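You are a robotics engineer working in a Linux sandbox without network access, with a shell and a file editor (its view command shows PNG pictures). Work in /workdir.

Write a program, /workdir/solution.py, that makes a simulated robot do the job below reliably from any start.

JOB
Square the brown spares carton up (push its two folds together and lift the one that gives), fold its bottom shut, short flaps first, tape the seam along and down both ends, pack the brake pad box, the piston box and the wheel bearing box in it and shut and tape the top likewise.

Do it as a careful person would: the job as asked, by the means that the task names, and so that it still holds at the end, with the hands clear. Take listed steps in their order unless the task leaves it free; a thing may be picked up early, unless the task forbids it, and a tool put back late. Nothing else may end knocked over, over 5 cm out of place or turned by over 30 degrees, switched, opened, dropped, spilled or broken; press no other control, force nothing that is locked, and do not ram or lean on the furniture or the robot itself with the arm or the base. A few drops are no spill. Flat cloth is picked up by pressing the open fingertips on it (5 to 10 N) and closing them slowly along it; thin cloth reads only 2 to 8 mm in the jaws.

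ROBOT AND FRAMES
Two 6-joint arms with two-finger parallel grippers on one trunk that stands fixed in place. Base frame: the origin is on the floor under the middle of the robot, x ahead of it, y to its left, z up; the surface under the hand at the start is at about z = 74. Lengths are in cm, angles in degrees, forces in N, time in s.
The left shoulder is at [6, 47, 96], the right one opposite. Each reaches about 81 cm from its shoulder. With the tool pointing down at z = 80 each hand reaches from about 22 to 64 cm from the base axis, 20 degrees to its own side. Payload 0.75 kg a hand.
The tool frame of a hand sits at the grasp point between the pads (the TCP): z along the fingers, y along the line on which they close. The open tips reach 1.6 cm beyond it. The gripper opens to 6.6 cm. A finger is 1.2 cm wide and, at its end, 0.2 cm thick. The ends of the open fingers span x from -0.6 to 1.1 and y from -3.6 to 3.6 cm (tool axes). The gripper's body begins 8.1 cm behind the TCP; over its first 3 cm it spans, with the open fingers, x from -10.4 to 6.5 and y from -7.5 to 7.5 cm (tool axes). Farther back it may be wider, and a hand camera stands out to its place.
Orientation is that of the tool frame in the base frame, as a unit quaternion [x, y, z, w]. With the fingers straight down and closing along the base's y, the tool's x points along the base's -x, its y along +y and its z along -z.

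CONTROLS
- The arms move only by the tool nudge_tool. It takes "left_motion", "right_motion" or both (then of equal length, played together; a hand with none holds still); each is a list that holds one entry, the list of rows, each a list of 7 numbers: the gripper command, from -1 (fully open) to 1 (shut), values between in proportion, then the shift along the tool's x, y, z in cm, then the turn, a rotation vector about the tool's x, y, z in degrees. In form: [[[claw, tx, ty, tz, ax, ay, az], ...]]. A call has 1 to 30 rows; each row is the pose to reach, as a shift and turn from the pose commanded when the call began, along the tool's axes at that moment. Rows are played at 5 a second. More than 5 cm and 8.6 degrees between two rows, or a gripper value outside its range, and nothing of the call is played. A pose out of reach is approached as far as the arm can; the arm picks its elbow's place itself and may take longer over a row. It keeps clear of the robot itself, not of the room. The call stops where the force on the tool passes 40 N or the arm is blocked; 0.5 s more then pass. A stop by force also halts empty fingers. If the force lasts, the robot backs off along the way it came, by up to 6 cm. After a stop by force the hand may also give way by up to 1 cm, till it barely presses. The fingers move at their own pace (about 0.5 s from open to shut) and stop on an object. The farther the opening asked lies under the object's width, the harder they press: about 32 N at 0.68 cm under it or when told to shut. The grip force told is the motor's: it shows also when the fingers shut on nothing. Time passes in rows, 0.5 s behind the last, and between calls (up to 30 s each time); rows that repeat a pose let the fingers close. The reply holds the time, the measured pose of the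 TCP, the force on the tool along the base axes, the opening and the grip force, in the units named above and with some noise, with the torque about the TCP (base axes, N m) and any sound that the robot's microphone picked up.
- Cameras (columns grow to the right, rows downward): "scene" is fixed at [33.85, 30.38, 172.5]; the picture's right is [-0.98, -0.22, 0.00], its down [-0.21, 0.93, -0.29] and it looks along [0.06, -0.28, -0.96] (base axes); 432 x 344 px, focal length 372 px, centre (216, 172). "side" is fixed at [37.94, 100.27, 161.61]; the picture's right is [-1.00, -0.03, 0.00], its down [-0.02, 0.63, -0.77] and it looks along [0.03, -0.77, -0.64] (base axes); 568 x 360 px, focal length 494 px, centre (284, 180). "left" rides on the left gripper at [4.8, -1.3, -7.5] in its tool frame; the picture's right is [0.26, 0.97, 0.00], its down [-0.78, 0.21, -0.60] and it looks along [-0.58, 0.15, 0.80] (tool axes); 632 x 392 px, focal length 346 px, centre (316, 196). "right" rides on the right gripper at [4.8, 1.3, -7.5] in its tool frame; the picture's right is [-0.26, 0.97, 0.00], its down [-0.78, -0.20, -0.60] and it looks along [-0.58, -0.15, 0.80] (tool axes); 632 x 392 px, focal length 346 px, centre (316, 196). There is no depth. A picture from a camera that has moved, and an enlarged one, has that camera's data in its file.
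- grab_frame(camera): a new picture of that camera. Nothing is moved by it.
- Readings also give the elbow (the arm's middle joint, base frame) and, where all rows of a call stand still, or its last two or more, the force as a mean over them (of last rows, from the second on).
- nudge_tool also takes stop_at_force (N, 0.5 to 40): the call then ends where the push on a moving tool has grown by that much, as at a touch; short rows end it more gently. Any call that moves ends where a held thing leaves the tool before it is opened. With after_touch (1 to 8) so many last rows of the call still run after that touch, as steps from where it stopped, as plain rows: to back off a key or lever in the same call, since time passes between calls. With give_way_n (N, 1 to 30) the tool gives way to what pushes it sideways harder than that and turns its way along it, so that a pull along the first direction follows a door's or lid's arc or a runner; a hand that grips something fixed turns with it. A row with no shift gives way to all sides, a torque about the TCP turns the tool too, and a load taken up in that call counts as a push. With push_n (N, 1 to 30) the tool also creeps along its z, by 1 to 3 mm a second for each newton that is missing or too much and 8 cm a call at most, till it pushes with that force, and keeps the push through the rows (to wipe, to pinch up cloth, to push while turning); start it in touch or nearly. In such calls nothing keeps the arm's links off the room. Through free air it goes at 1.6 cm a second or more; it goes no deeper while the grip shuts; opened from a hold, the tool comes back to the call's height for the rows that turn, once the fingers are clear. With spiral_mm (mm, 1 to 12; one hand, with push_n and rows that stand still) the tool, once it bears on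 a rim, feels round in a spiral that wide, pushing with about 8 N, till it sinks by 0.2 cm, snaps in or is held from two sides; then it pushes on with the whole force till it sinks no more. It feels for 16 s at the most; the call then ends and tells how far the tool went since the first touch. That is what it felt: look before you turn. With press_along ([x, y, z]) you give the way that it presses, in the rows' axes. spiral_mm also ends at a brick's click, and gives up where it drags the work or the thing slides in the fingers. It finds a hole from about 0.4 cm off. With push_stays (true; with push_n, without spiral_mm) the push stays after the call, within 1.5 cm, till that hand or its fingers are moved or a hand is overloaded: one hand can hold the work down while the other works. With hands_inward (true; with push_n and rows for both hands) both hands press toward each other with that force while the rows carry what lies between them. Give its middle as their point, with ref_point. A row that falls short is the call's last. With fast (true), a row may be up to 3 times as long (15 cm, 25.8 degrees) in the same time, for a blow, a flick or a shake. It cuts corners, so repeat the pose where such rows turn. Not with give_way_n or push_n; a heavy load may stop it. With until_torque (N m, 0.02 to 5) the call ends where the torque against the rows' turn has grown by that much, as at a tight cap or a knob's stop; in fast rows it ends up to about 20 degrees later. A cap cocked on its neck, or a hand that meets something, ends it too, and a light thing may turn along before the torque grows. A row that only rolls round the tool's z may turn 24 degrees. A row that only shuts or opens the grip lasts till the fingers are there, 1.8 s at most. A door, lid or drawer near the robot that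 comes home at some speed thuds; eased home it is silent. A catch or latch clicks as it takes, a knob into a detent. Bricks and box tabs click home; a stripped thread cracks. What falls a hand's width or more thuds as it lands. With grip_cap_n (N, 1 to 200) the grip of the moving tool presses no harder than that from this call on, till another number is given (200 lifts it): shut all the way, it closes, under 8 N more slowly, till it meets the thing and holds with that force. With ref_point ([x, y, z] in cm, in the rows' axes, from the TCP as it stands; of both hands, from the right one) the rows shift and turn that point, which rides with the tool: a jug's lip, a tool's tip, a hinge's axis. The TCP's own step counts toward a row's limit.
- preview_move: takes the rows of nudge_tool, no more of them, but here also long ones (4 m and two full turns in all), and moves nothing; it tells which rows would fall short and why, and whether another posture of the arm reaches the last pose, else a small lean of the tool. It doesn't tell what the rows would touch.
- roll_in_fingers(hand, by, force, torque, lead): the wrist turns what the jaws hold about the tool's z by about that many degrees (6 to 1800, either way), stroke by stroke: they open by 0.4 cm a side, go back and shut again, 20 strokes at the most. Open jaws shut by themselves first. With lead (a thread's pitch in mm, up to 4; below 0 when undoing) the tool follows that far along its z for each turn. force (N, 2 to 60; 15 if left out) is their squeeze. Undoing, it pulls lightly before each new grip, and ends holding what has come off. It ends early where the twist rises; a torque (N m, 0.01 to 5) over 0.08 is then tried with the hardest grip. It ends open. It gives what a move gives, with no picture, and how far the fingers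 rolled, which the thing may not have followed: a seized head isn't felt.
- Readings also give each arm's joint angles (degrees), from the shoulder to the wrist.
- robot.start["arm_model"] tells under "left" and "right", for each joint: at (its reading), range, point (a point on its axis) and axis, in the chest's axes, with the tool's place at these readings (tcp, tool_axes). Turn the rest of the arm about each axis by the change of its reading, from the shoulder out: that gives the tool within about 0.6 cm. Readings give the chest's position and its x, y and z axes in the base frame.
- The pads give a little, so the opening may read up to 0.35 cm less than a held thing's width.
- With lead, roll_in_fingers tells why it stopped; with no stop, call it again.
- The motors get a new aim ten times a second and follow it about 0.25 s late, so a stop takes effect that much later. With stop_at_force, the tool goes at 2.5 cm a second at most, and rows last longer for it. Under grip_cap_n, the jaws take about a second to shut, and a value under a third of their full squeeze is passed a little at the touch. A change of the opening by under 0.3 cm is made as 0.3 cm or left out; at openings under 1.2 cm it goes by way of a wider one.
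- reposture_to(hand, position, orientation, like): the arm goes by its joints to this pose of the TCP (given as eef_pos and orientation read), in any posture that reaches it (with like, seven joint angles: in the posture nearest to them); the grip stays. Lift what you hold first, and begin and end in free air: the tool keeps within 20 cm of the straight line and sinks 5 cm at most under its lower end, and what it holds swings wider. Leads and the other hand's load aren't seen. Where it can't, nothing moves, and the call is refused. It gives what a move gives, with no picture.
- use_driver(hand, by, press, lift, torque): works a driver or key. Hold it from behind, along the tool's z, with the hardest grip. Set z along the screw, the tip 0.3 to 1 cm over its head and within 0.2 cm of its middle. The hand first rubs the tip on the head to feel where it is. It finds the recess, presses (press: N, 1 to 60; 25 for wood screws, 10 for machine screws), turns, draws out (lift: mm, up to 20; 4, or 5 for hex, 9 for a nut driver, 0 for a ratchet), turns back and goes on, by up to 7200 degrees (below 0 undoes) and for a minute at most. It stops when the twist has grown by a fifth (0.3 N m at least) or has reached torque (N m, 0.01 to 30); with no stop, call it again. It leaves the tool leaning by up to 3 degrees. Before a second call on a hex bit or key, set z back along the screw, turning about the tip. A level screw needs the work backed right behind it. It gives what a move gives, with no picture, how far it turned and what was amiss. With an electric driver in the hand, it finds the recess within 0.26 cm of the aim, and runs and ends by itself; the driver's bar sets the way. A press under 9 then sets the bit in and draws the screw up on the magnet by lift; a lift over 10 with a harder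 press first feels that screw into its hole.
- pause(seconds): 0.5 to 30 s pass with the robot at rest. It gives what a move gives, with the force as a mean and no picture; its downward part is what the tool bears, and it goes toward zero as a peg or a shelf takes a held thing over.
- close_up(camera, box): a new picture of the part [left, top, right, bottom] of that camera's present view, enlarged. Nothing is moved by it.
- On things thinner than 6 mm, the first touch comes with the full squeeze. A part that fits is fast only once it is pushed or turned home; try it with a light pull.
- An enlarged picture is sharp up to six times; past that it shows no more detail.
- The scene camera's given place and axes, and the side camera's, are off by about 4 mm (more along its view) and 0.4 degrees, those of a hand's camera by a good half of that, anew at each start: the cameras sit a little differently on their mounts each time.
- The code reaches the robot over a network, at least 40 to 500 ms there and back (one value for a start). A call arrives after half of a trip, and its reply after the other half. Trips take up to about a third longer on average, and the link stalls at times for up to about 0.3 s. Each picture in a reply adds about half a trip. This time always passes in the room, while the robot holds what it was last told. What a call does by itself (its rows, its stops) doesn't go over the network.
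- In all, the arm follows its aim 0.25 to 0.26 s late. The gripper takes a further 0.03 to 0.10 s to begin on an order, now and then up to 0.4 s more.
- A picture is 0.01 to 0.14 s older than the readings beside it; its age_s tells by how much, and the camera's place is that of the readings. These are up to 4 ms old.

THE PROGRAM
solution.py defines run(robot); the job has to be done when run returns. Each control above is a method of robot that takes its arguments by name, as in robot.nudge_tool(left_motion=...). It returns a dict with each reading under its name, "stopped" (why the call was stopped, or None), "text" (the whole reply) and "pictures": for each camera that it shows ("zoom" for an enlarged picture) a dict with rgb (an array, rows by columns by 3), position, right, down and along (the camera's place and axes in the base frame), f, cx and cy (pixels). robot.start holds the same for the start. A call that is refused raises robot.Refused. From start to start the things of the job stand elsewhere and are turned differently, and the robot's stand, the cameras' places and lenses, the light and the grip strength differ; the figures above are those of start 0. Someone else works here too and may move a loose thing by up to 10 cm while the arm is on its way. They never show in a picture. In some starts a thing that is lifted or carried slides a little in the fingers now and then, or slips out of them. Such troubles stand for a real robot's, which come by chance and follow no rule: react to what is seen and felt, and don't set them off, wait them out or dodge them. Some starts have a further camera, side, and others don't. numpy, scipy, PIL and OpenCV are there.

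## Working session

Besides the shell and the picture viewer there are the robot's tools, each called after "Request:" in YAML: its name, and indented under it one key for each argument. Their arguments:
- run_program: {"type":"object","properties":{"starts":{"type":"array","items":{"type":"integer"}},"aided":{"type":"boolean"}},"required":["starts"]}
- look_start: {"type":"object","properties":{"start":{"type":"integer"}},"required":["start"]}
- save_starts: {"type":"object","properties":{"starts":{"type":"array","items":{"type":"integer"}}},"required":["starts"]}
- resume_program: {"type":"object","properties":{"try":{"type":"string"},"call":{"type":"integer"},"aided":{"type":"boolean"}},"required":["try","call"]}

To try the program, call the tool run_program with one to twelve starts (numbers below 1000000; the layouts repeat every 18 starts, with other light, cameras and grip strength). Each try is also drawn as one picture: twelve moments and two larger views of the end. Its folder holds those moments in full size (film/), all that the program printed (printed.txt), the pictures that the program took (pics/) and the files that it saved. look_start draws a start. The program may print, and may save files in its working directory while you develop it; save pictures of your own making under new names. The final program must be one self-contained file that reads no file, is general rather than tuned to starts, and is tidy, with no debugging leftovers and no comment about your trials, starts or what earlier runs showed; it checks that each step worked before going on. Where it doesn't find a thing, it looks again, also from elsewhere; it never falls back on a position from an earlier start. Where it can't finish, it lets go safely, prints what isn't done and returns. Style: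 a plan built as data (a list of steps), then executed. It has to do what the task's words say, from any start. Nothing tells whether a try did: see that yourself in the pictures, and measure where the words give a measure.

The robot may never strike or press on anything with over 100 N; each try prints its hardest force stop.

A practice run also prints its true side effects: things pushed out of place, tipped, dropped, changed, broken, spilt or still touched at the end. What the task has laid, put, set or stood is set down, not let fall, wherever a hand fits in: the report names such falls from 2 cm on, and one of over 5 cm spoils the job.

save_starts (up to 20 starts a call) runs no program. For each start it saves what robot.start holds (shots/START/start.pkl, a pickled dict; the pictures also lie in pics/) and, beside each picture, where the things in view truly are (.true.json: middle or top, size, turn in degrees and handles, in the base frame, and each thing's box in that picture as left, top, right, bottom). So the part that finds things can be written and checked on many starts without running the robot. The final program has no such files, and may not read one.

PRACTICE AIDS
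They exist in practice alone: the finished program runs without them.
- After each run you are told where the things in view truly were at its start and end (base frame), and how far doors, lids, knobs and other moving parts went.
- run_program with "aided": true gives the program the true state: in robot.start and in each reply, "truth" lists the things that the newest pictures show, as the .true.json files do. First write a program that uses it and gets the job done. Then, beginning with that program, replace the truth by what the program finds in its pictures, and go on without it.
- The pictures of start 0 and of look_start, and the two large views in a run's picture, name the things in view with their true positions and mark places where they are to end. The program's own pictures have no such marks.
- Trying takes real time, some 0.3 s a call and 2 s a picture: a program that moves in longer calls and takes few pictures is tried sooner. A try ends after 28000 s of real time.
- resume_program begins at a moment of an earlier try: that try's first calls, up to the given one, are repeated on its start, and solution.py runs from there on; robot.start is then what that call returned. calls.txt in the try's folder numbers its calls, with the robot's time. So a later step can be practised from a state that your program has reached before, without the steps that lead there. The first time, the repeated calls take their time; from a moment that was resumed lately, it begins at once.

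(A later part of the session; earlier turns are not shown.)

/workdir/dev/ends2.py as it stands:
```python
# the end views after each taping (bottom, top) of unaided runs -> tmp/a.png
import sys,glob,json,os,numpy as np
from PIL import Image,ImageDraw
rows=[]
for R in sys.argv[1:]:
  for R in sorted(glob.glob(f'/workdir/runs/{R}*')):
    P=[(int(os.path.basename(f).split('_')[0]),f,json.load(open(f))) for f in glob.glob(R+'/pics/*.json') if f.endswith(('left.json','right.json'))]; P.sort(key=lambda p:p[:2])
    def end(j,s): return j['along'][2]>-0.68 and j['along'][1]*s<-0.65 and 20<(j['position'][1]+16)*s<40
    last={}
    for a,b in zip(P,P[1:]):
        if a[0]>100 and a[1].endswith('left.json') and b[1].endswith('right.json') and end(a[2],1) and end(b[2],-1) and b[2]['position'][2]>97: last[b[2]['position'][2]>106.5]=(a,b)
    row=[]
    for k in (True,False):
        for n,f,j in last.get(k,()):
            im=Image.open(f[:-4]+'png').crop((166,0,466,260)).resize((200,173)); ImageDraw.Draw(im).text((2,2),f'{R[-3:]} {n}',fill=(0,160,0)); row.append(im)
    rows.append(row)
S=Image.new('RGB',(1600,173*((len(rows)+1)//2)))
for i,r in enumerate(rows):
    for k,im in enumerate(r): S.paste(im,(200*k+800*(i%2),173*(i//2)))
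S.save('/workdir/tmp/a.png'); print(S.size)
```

Request:
run_program:
  starts: [134,135,136,137,138,139]

```text
start 134: the program ran to its end; ended at 1457 s after 587 calls; force stops 0; side effects: none; picture: runs/156_start134/film.png
truly, at the start (base frame, cm): brown spares carton middle [50.2, -10.9, 74.2], turned -123.0 degrees; brake pad box middle [58.5, 6.6, 75.5], turned -30.0 degrees; brown spares carton inside top [46.5, -8.5, 81.8], turned -123.0 degrees; piston box middle [35.2, 24.1, 76.6], turned 68.0 degrees; wheel bearing box middle [37.0, 9.6, 75.4], turned -108.0 degrees; brown spares carton back bottom flap middle [34.5, -18.6, 75.1], turned to 0.0 degrees (shut 90.0, open 0.0); brown spares carton right bottom flap middle [33.2, -21.3, 74.4], turned to -0.0 degrees (shut 90.0, open 0.0); brown spares carton back wall middle [42.0, -23.5, 75.1], turned to 178.0 degrees (shut 90.0, open 0.0); brown spares carton front bottom flap middle [42.8, -6.1, 74.2], turned to 0.0 degrees (shut 90.0, open 0.0); brown spares carton left bottom flap middle [44.7, -3.8, 74.8], turned to 0.0 degrees (shut 90.0, open 0.0); brown spares carton left wall middle [51.8, -8.4, 74.8], turned to 2.0 degrees (shut 90.0, open 0.0); brown spares carton back top flap middle [49.4, -28.3, 75.1], turned to 0.0 degrees (shut 90.0, open 0.0); brown spares carton front top flap middle [57.6, -15.8, 74.2], turned to 0.0 degrees (shut 90.0, open 0.0); brown spares carton left top flap middle [58.9, -13.1, 74.8], turned to 0.0 degrees (shut 90.0, open 0.0)
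truly, at the end (base frame, cm): brown spares carton middle [46.8, -17.1, 79.2], turned -101.0 degrees; brake pad box middle [41.9, -12.3, 76.2], turned 26.0 degrees; brown spares carton inside top [39.3, -15.7, 74.8], turned -101.0 degrees; piston box middle [40.4, -20.8, 77.3], turned -53.0 degrees; wheel bearing box middle [42.1, -12.1, 79.1], turned -155.0 degrees; brown spares carton right top flap middle [38.0, -22.4, 83.9], turned to 90.0 degrees (shut 90.0, open 0.0); brown spares carton back top flap middle [35.5, -15.0, 84.3], turned to 90.2 degrees (shut 90.0, open 0.0); brown spares carton right wall middle [37.3, -26.2, 79.2], turned to 89.7 degrees (shut 90.0, open 0.0); brown spares carton front top flap middle [43.1, -16.4, 84.3], turned to 90.3 degrees (shut 90.0, open 0.0); brown spares carton back wall middle [31.7, -14.3, 79.2], turned to 90.3 degrees (shut 90.0, open 0.0); brown spares carton left top flap middle [40.6, -8.9, 83.9], turned to 90.0 degrees (shut 90.0, open 0.0); brown spares carton back bottom flap middle [35.5, -15.0, 74.2], turned to 90.0 degrees (shut 90.0, open 0.0); brown spares carton front bottom flap middle [43.1, -16.4, 74.2], turned to 90.0 degrees (shut 90.0, open 0.0); brown spares carton left wall middle [41.3, -5.2, 79.2], turned to 89.7 degrees (shut 90.0, open 0.0); brown spares carton left bottom flap middle [40.6, -8.9, 74.5], turned to 89.7 degrees (shut 90.0, open 0.0); red tape gun middle [43.3, -53.4, 76.9], turned -1.0 degrees
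truly, parts that move: brown spares carton back bottom flap turns from 90 (shut) to 0 (open) degrees: 0 at the start, 0 to 90.4 on the way, 90 at the end; brown spares carton right bottom flap turns from 90 (shut) to 0 (open) degrees: -0 at the start, -0 to 112.1 on the way, 89.7 at the end; brown spares carton back wall turns from 90 (shut) to 0 (open) degrees: 178 at the start, 45 to 178 on the way, 90.3 at the end; brown spares carton front bottom flap turns from 90 (shut) to 0 (open) degrees: 0 at the start, 0 to 90.3 on the way, 90 at the end; brown spares carton left bottom flap turns from 90 (shut) to 0 (open) degrees: 0 at the start, 0 to 110.6 on the way, 89.7 at the end; brown spares carton left wall turns from 90 (shut) to 0 (open) degrees: 2 at the start, 2 to 135 on the way, 89.7 at the end; brown spares carton back top flap turns from 90 (shut) to 0 (open) degrees: 0 at the start, -0.8 to 90.3 on the way, 90.2 at the end; brown spares carton front top flap turns from 90 (shut) to 0 (open) degrees: 0 at the start, -1 to 90.3 on the way, 90.3 at the end
Trouble at "square the carton up": the piston box is not where it was seen
The job is done.

start 135: the program ran to its end; ended at 1582 s after 572 calls; force stops 0; side effects: none; picture: runs/156_start135/film.png
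truly, at the start (base frame, cm): brown spares carton middle [40.0, -13.2, 74.2], turned -70.0 degrees; brake pad box middle [30.5, 5.8, 75.5], turned 48.0 degrees; brown spares carton inside top [35.8, -14.8, 81.8], turned -70.0 degrees; piston box middle [57.3, -0.1, 76.6], turned 83.0 degrees; wheel bearing box middle [43.9, 7.1, 75.4], turned -151.0 degrees; brown spares carton back wall middle [45.2, -27.3, 75.1], turned to 178.0 degrees (shut 90.0, open 0.0); brown spares carton back bottom flap middle [36.8, -30.4, 75.1], turned to 0.0 degrees (shut 90.0, open 0.0); brown spares carton right wall middle [46.2, -30.2, 74.4], turned to 2.0 degrees (shut 90.0, open 0.0); brown spares carton right bottom flap middle [38.2, -33.1, 74.4], turned to -0.0 degrees (shut 90.0, open 0.0); brown spares carton back top flap middle [53.5, -24.2, 75.1], turned to 0.0 degrees (shut 90.0, open 0.0); brown spares carton right top flap middle [54.2, -27.2, 74.4], turned to -0.0 degrees (shut 90.0, open 0.0); brown spares carton front bottom flap middle [31.6, -16.3, 74.2], turned to 0.0 degrees (shut 90.0, open 0.0); brown spares carton left wall middle [38.9, -10.4, 74.8], turned to 2.0 degrees (shut 90.0, open 0.0); brown spares carton left bottom flap middle [30.9, -13.4, 74.8], turned to 0.0 degrees (shut 90.0, open 0.0); brown spares carton front top flap middle [48.3, -10.2, 74.2], turned to 0.0 degrees (shut 90.0, open 0.0); brown spares carton left top flap middle [46.9, -7.5, 74.8], turned to 0.0 degrees (shut 90.0, open 0.0)
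truly, at the end (base frame, cm): brown spares carton middle [47.2, -16.9, 79.2], turned -100.0 degrees; brake pad box middle [41.8, -11.9, 76.2], turned 26.0 degrees; brown spares carton inside top [39.7, -15.5, 74.8], turned -100.0 degrees; piston box middle [40.8, -20.8, 77.3], turned -53.0 degrees; wheel bearing box middle [42.0, -12.1, 79.1], turned -153.0 degrees; brown spares carton right top flap middle [38.5, -22.3, 83.9], turned to 90.0 degrees (shut 90.0, open 0.0); brown spares carton back top flap middle [35.8, -14.9, 84.3], turned to 90.2 degrees (shut 90.0, open 0.0); brown spares carton right wall middle [37.8, -26.1, 79.2], turned to 89.7 degrees (shut 90.0, open 0.0); brown spares carton front top flap middle [43.5, -16.2, 84.3], turned to 90.3 degrees (shut 90.0, open 0.0); brown spares carton back wall middle [32.1, -14.3, 79.2], turned to 90.3 degrees (shut 90.0, open 0.0); brown spares carton left top flap middle [40.9, -8.8, 83.9], turned to 90.0 degrees (shut 90.0, open 0.0); brown spares carton right bottom flap middle [38.5, -22.3, 74.5], turned to 89.7 degrees (shut 90.0, open 0.0); brown spares carton back bottom flap middle [35.8, -14.9, 74.2], turned to 90.0 degrees (shut 90.0, open 0.0); brown spares carton front bottom flap middle [43.5, -16.2, 74.2], turned to 90.0 degrees (shut 90.0, open 0.0); brown spares carton left wall middle [41.5, -5.0, 79.2], turned to 89.7 degrees (shut 90.0, open 0.0); brown spares carton left bottom flap middle [40.9, -8.8, 74.5], turned to 89.7 degrees (shut 90.0, open 0.0)
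truly, parts that move: brown spares carton back wall turns from 90 (shut) to 0 (open) degrees: 178 at the start, 45.3 to 178 on the way, 90.3 at the end; brown spares carton back bottom flap turns from 90 (shut) to 0 (open) degrees: 0 at the start, 0 to 90.3 on the way, 90 at the end; brown spares carton right wall turns from 90 (shut) to 0 (open) degrees: 2 at the start, 2 to 134.7 on the way, 89.7 at the end; brown spares carton right bottom flap turns from 90 (shut) to 0 (open) degrees: -0 at the start, -0 to 114.7 on the way, 89.7 at the end; brown spares carton back top flap turns from 90 (shut) to 0 (open) degrees: 0 at the start, -1 to 90.3 on the way, 90.2 at the end; brown spares carton right top flap turns from 90 (shut) to 0 (open) degrees: -0 at the start, -0 to 115.2 on the way, 90 at the end; brown spares carton front bottom flap turns from 90 (shut) to 0 (open) degrees: 0 at the start, 0 to 90.3 on the way, 90 at the end; brown spares carton left wall turns from 90 (shut) to 0 (open) degrees: 2 at the start, 2 to 134.7 on the way, 89.7 at the end
The job is done.

start 136: the program ran to its end; ended at 1631 s after 641 calls; force stops 0; side effects: none; picture: runs/156_start136/film.png
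truly, at the start (base frame, cm): brown spares carton middle [39.7, -25.9, 74.2], turned -86.0 degrees; brake pad box middle [46.7, 5.0, 75.5], turned 10.0 degrees; brown spares carton inside top [35.3, -26.2, 81.8], turned -86.0 degrees; piston box middle [33.7, -2.1, 76.6], turned -34.0 degrees; wheel bearing box middle [60.3, -7.5, 75.4], turned -89.0 degrees; brown spares carton back wall middle [40.9, -40.8, 75.1], turned to 178.0 degrees (shut 90.0, open 0.0); brown spares carton back bottom flap middle [32.0, -41.5, 75.1], turned to 0.0 degrees (shut 90.0, open 0.0); brown spares carton right wall middle [41.1, -43.9, 74.4], turned to 2.0 degrees (shut 90.0, open 0.0); brown spares carton right bottom flap middle [32.6, -44.5, 74.4], turned to -0.0 degrees (shut 90.0, open 0.0); brown spares carton back top flap middle [49.7, -40.2, 75.1], turned to 0.0 degrees (shut 90.0, open 0.0); brown spares carton right top flap middle [49.6, -43.2, 74.4], turned to -0.0 degrees (shut 90.0, open 0.0); brown spares carton front bottom flap middle [30.9, -26.6, 74.2], turned to 0.0 degrees (shut 90.0, open 0.0); brown spares carton left wall middle [39.5, -22.9, 74.8], turned to 2.0 degrees (shut 90.0, open 0.0); brown spares carton left bottom flap middle [31.0, -23.5, 74.8], turned to 0.0 degrees (shut 90.0, open 0.0); brown spares carton front top flap middle [48.6, -25.2, 74.2], turned to 0.0 degrees (shut 90.0, open 0.0); brown spares carton left top flap middle [48.0, -22.2, 74.8], turned to 0.0 degrees (shut 90.0, open 0.0)
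truly, at the end (base frame, cm): brown spares carton middle [46.8, -17.4, 79.2], turned -101.0 degrees; brake pad box middle [42.0, -12.5, 76.2], turned 27.0 degrees; brown spares carton inside top [39.3, -16.0, 74.8], turned -101.0 degrees; piston box middle [40.7, -21.0, 77.3], turned -52.0 degrees; wheel bearing box middle [41.4, -12.5, 79.1], turned -155.0 degrees; brown spares carton right top flap middle [38.0, -22.7, 83.9], turned to 90.0 degrees (shut 90.0, open 0.0); brown spares carton back top flap middle [35.5, -15.3, 84.3], turned to 90.3 degrees (shut 90.0, open 0.0); brown spares carton right wall middle [37.3, -26.5, 79.2], turned to 89.9 degrees (shut 90.0, open 0.0); brown spares carton front top flap middle [43.1, -16.7, 84.3], turned to 90.3 degrees (shut 90.0, open 0.0); brown spares carton back wall middle [31.7, -14.6, 79.2], turned to 90.1 degrees (shut 90.0, open 0.0); brown spares carton left top flap middle [40.5, -9.2, 83.9], turned to 90.0 degrees (shut 90.0, open 0.0); brown spares carton back bottom flap middle [35.5, -15.3, 74.2], turned to 90.0 degrees (shut 90.0, open 0.0); brown spares carton front bottom flap middle [43.1, -16.7, 74.2], turned to 90.0 degrees (shut 90.0, open 0.0); brown spares carton left wall middle [41.2, -5.5, 79.2], turned to 89.9 degrees (shut 90.0, open 0.0); brown spares carton left bottom flap middle [40.5, -9.2, 74.5], turned to 89.7 degrees (shut 90.0, open 0.0)
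truly, parts that move: brown spares carton back wall turns from 90 (shut) to 0 (open) degrees: 178 at the start, 45 to 178 on the way, 90.1 at the end; brown spares carton back bottom flap turns from 90 (shut) to 0 (open) degrees: 0 at the start, 0 to 90.4 on the way, 90 at the end; brown spares carton right wall turns from 90 (shut) to 0 (open) degrees: 2 at the start, 2 to 135 on the way, 89.9 at the end; brown spares carton right bottom flap turns from 90 (shut) to 0 (open) degrees: -0 at the start, -0 to 111.5 on the way, 89.7 at the end; brown spares carton back top flap turns from 90 (shut) to 0 (open) degrees: 0 at the start, -1 to 90.3 on the way, 90.3 at the end; brown spares carton right top flap turns from 90 (shut) to 0 (open) degrees: -0 at the start, -0 to 115.3 on the way, 90 at the end; brown spares carton front bottom flap turns from 90 (shut) to 0 (open) degrees: 0 at the start, 0 to 90.3 on the way, 90 at the end; brown spares carton left wall turns from 90 (shut) to 0 (open) degrees: 2 at the start, 2 to 135 on the way, 89.9 at the end
Trouble at "tape its bottom": stopped in row 8 (right hand): the held thing left the tool; the commanded pose is now the measured one
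The job is done.

start 137: the program ran to its end; ended at 1280 s after 547 calls; force stops 0; side effects: none; picture: runs/156_start137/film.png
truly, at the start (base frame, cm): brown spares carton middle [45.0, -16.1, 74.2], turned -74.0 degrees; brake pad box middle [32.7, 8.4, 75.5], turned 34.0 degrees; brown spares carton inside top [40.7, -17.3, 81.8], turned -74.0 degrees; piston box middle [50.1, 12.2, 76.6], turned -77.0 degrees; wheel bearing box middle [42.1, 27.1, 75.4], turned -138.0 degrees; brown spares carton left bottom flap middle [36.0, -15.5, 74.8], turned to 0.0 degrees (shut 90.0, open 0.0); brown spares carton front bottom flap middle [36.5, -18.5, 74.2], turned to 0.0 degrees (shut 90.0, open 0.0); brown spares carton left wall middle [44.2, -13.2, 74.8], turned to 2.0 degrees (shut 90.0, open 0.0); brown spares carton back bottom flap middle [40.7, -32.9, 75.1], turned to 0.0 degrees (shut 90.0, open 0.0); brown spares carton back wall middle [49.2, -30.5, 75.1], turned to 178.0 degrees (shut 90.0, open 0.0); brown spares carton left top flap middle [52.3, -10.8, 74.8], turned to 0.0 degrees (shut 90.0, open 0.0); brown spares carton front top flap middle [53.6, -13.6, 74.2], turned to 0.0 degrees (shut 90.0, open 0.0); brown spares carton right bottom flap middle [41.9, -35.7, 74.4], turned to -0.0 degrees (shut 90.0, open 0.0); brown spares carton right wall middle [50.1, -33.4, 74.4], turned to 2.0 degrees (shut 90.0, open 0.0); brown spares carton back top flap middle [57.7, -28.0, 75.1], turned to 0.0 degrees (shut 90.0, open 0.0); brown spares carton right top flap middle [58.2, -31.0, 74.4], turned to -0.0 degrees (shut 90.0, open 0.0)
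truly, at the end (base frame, cm): brown spares carton middle [47.3, -17.1, 79.2], turned -100.0 degrees; brake pad box middle [42.0, -12.3, 76.2], turned 28.0 degrees; brown spares carton inside top [39.8, -15.7, 74.8], turned -100.0 degrees; piston box middle [40.8, -20.9, 77.3], turned -53.0 degrees; wheel bearing box middle [42.1, -12.1, 79.1], turned -155.0 degrees; brown spares carton right top flap middle [38.5, -22.4, 83.9], turned to 90.0 degrees (shut 90.0, open 0.0); brown spares carton back top flap middle [35.9, -15.0, 84.3], turned to 90.2 degrees (shut 90.0, open 0.0); brown spares carton right wall middle [37.8, -26.2, 79.2], turned to 89.9 degrees (shut 90.0, open 0.0); brown spares carton front top flap middle [43.6, -16.4, 84.3], turned to 90.3 degrees (shut 90.0, open 0.0); brown spares carton back wall middle [32.2, -14.3, 79.2], turned to 90.1 degrees (shut 90.0, open 0.0); brown spares carton left top flap middle [41.0, -8.9, 83.9], turned to 90.0 degrees (shut 90.0, open 0.0); brown spares carton back bottom flap middle [35.9, -15.0, 74.2], turned to 90.0 degrees (shut 90.0, open 0.0); brown spares carton front bottom flap middle [43.6, -16.4, 74.2], turned to 90.0 degrees (shut 90.0, open 0.0); brown spares carton left wall middle [41.7, -5.2, 79.2], turned to 89.9 degrees (shut 90.0, open 0.0); brown spares carton left bottom flap middle [41.0, -8.9, 74.5], turned to 89.7 degrees (shut 90.0, open 0.0); red tape gun middle [44.3, -53.4, 76.9], turned -1.0 degrees
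truly, parts that move: brown spares carton left bottom flap turns from 90 (shut) to 0 (open) degrees: 0 at the start, 0 to 115.2 on the way, 89.7 at the end; brown spares carton front bottom flap turns from 90 (shut) to 0 (open) degrees: 0 at the start, 0 to 90.3 on the way, 90 at the end; brown spares carton left wall turns from 90 (shut) to 0 (open) degrees: 2 at the start, 2 to 135 on the way, 89.9 at the end; brown spares carton back bottom flap turns from 90 (shut) to 0 (open) degrees: 0 at the start, 0 to 90.4 on the way, 90 at the end; brown spares carton back wall turns from 90 (shut) to 0 (open) degrees: 178 at the start, 45 to 178 on the way, 90.1 at the end; brown spares carton left top flap turns from 90 (shut) to 0 (open) degrees: 0 at the start, 0 to 115.1 on the way, 90 at the end; brown spares carton front top flap turns from 90 (shut) to 0 (open) degrees: 0 at the start, -0.6 to 90.3 on the way, 90.3 at the end; brown spares carton right bottom flap turns from 90 (shut) to 0 (open) degrees: -0 at the start, -0 to 111.1 on the way, 89.7 at the end
The job is done.

start 138: the program ran to its end; ended at 1425 s after 540 calls; force stops 0; side effects: none; picture: runs/156_start138/film.png
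truly, at the start (base frame, cm): brown spares carton middle [50.0, -2.5, 74.2], turned -90.0 degrees; brake pad box middle [41.1, 13.9, 75.5], turned -152.0 degrees; brown spares carton inside top [45.5, -2.5, 81.8], turned -90.0 degrees; piston box middle [36.6, 26.0, 76.6], turned -82.0 degrees; wheel bearing box middle [64.2, 28.1, 75.4], turned 21.0 degrees; brown spares carton front bottom flap middle [41.1, -2.5, 74.2], turned to 0.0 degrees (shut 90.0, open 0.0); brown spares carton left bottom flap middle [41.5, 0.5, 74.8], turned to 0.0 degrees (shut 90.0, open 0.0); brown spares carton back bottom flap middle [41.1, -17.5, 75.1], turned to 0.0 degrees (shut 90.0, open 0.0); brown spares carton right bottom flap middle [41.5, -20.5, 74.4], turned to -0.0 degrees (shut 90.0, open 0.0); brown spares carton left wall middle [50.0, 0.5, 74.8], turned to 2.0 degrees (shut 90.0, open 0.0); brown spares carton back wall middle [50.0, -17.5, 75.1], turned to 178.0 degrees (shut 90.0, open 0.0); brown spares carton right wall middle [50.0, -20.5, 74.4], turned to 2.0 degrees (shut 90.0, open 0.0); brown spares carton left top flap middle [58.5, 0.5, 74.8], turned to 0.0 degrees (shut 90.0, open 0.0); brown spares carton front top flap middle [58.9, -2.5, 74.2], turned to 0.0 degrees (shut 90.0, open 0.0); brown spares carton back top flap middle [58.9, -17.5, 75.1], turned to 0.0 degrees (shut 90.0, open 0.0); brown spares carton right top flap middle [58.5, -20.5, 74.4], turned to -0.0 degrees (shut 90.0, open 0.0)
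truly, at the end (base frame, cm): brown spares carton middle [47.2, -17.5, 79.2], turned -100.0 degrees; brake pad box middle [41.9, -12.3, 76.2], turned -150.0 degrees; brown spares carton inside top [39.6, -16.2, 74.8], turned -100.0 degrees; piston box middle [41.0, -21.2, 77.3], turned 128.0 degrees; wheel bearing box middle [41.9, -12.8, 79.1], turned 25.0 degrees; brown spares carton right top flap middle [38.4, -23.0, 83.9], turned to 90.0 degrees (shut 90.0, open 0.0); brown spares carton back top flap middle [35.8, -15.6, 84.3], turned to 90.2 degrees (shut 90.0, open 0.0); brown spares carton right wall middle [37.8, -26.7, 79.2], turned to 89.7 degrees (shut 90.0, open 0.0); brown spares carton front top flap middle [43.4, -16.8, 84.3], turned to 90.3 degrees (shut 90.0, open 0.0); brown spares carton back wall middle [32.0, -14.9, 79.2], turned to 90.3 degrees (shut 90.0, open 0.0); brown spares carton left top flap middle [40.8, -9.4, 83.9], turned to 90.0 degrees (shut 90.0, open 0.0); brown spares carton right bottom flap middle [38.4, -23.0, 74.5], turned to 89.7 degrees (shut 90.0, open 0.0); brown spares carton back bottom flap middle [35.8, -15.6, 74.2], turned to 90.0 degrees (shut 90.0, open 0.0); brown spares carton front bottom flap middle [43.4, -16.8, 74.2], turned to 90.0 degrees (shut 90.0, open 0.0); brown spares carton left wall middle [41.4, -5.7, 79.2], turned to 89.7 degrees (shut 90.0, open 0.0); brown spares carton left bottom flap middle [40.8, -9.4, 74.5], turned to 89.7 degrees (shut 90.0, open 0.0)
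truly, parts that move: brown spares carton front bottom flap turns from 90 (shut) to 0 (open) degrees: 0 at the start, 0 to 90.4 on the way, 90 at the end; brown spares carton left bottom flap turns from 90 (shut) to 0 (open) degrees: 0 at the start, 0 to 114.7 on the way, 89.7 at the end; brown spares carton back bottom flap turns from 90 (shut) to 0 (open) degrees: 0 at the start, 0 to 90.3 on the way, 90 at the end; brown spares carton right bottom flap turns from 90 (shut) to 0 (open) degrees: -0 at the start, -0 to 112.4 on the way, 89.7 at the end; brown spares carton left wall turns from 90 (shut) to 0 (open) degrees: 2 at the start, 2 to 135 on the way, 89.7 at the end; brown spares carton back wall turns from 90 (shut) to 0 (open) degrees: 178 at the start, 45 to 178 on the way, 90.3 at the end; brown spares carton right wall turns from 90 (shut) to 0 (open) degrees: 2 at the start, 2 to 135 on the way, 89.7 at the end; brown spares carton left top flap turns from 90 (shut) to 0 (open) degrees: 0 at the start, 0 to 115 on the way, 90 at the end
The job is done.

start 139: the program ran to its end; ended at 1819 s after 670 calls; force stops 0; side effects: none; picture: runs/156_start139/film.png
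truly, at the start (base frame, cm): brown spares carton middle [48.9, -18.9, 74.2], turned -81.0 degrees; brake pad box middle [38.0, 0.7, 75.5], turned 109.0 degrees; brown spares carton inside top [44.5, -19.6, 81.8], turned -81.0 degrees; piston box middle [40.0, 17.9, 76.6], turned -13.0 degrees; wheel bearing box middle [50.5, 0.8, 75.4], turned 126.0 degrees; brown spares carton left bottom flap middle [40.0, -17.2, 74.8], turned to 0.0 degrees (shut 90.0, open 0.0); brown spares carton front bottom flap middle [40.1, -20.3, 74.2], turned to 0.0 degrees (shut 90.0, open 0.0); brown spares carton back bottom flap middle [42.5, -35.1, 75.1], turned to 0.0 degrees (shut 90.0, open 0.0); brown spares carton left wall middle [48.4, -15.9, 74.8], turned to 2.0 degrees (shut 90.0, open 0.0); brown spares carton right bottom flap middle [43.3, -38.0, 74.4], turned to -0.0 degrees (shut 90.0, open 0.0); brown spares carton back wall middle [51.2, -33.7, 75.1], turned to 178.0 degrees (shut 90.0, open 0.0); brown spares carton right wall middle [51.7, -36.7, 74.4], turned to 2.0 degrees (shut 90.0, open 0.0); brown spares carton left top flap middle [56.8, -14.6, 74.8], turned to 0.0 degrees (shut 90.0, open 0.0); brown spares carton front top flap middle [57.6, -17.5, 74.2], turned to 0.0 degrees (shut 90.0, open 0.0); brown spares carton back top flap middle [60.0, -32.3, 75.1], turned to 0.0 degrees (shut 90.0, open 0.0)
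truly, at the end (base frame, cm): brown spares carton middle [47.1, -16.6, 79.2], turned -100.0 degrees; brake pad box middle [41.7, -11.8, 76.2], turned -152.0 degrees; brown spares carton inside top [39.5, -15.3, 74.8], turned -100.0 degrees; piston box middle [40.9, -20.3, 77.3], turned -52.0 degrees; wheel bearing box middle [42.0, -11.7, 79.1], turned -152.0 degrees; brown spares carton right top flap middle [38.3, -22.1, 83.9], turned to 90.0 degrees (shut 90.0, open 0.0); brown spares carton back top flap middle [35.7, -14.6, 84.3], turned to 90.3 degrees (shut 90.0, open 0.0); brown spares carton right wall middle [37.6, -25.8, 79.2], turned to 89.7 degrees (shut 90.0, open 0.0); brown spares carton front top flap middle [43.3, -15.9, 84.3], turned to 90.3 degrees (shut 90.0, open 0.0); brown spares carton back wall middle [31.9, -14.0, 79.2], turned to 90.3 degrees (shut 90.0, open 0.0); brown spares carton left top flap middle [40.7, -8.5, 83.9], turned to 90.0 degrees (shut 90.0, open 0.0); brown spares carton right bottom flap middle [38.3, -22.1, 74.5], turned to 89.7 degrees (shut 90.0, open 0.0); brown spares carton back bottom flap middle [35.7, -14.6, 74.2], turned to 90.0 degrees (shut 90.0, open 0.0); brown spares carton front bottom flap middle [43.3, -15.9, 74.2], turned to 90.0 degrees (shut 90.0, open 0.0); brown spares carton left wall middle [41.4, -4.8, 79.2], turned to 89.7 degrees (shut 90.0, open 0.0); brown spares carton left bottom flap middle [40.7, -8.5, 74.5], turned to 89.7 degrees (shut 90.0, open 0.0)
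truly, parts that move: brown spares carton left bottom flap turns from 90 (shut) to 0 (open) degrees: 0 at the start, 0 to 112.1 on the way, 89.7 at the end; brown spares carton front bottom flap turns from 90 (shut) to 0 (open) degrees: 0 at the start, 0 to 90.3 on the way, 90 at the end; brown spares carton back bottom flap turns from 90 (shut) to 0 (open) degrees: 0 at the start, 0 to 90.4 on the way, 90 at the end; brown spares carton left wall turns from 90 (shut) to 0 (open) degrees: 2 at the start, 2 to 135 on the way, 89.7 at the end; brown spares carton right bottom flap turns from 90 (shut) to 0 (open) degrees: -0 at the start, -0 to 114.4 on the way, 89.7 at the end; brown spares carton back wall turns from 90 (shut) to 0 (open) degrees: 178 at the start, 45 to 178 on the way, 90.3 at the end; brown spares carton right wall turns from 90 (shut) to 0 (open) degrees: 2 at the start, 2 to 135 on the way, 89.7 at the end; brown spares carton left top flap turns from 90 (shut) to 0 (open) degrees: 0 at the start, 0 to 111.7 on the way, 90 at the end
Trouble at "tape its bottom": stopped in row 8 (right hand): the held thing left the tool; the commanded pose is now the measured one
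Trouble at "pack the brake pad box": stopped in row 4 (left hand): the held thing left the tool; the commanded pose is now the measured one
The job is done.
```

```bash
cd /workdir
python3 dev/ends2.py 156; grep -n "left the tool" runs/156_start13[69]/calls.txt | cut -c1-200; head -3 runs/156_start139/calls.txt | cut -c1-200
```

```text
(1600, 519)
1 1.0 s reposture_to
2 2.2 s reposture_to
3 5.7 s nudge_tool
```

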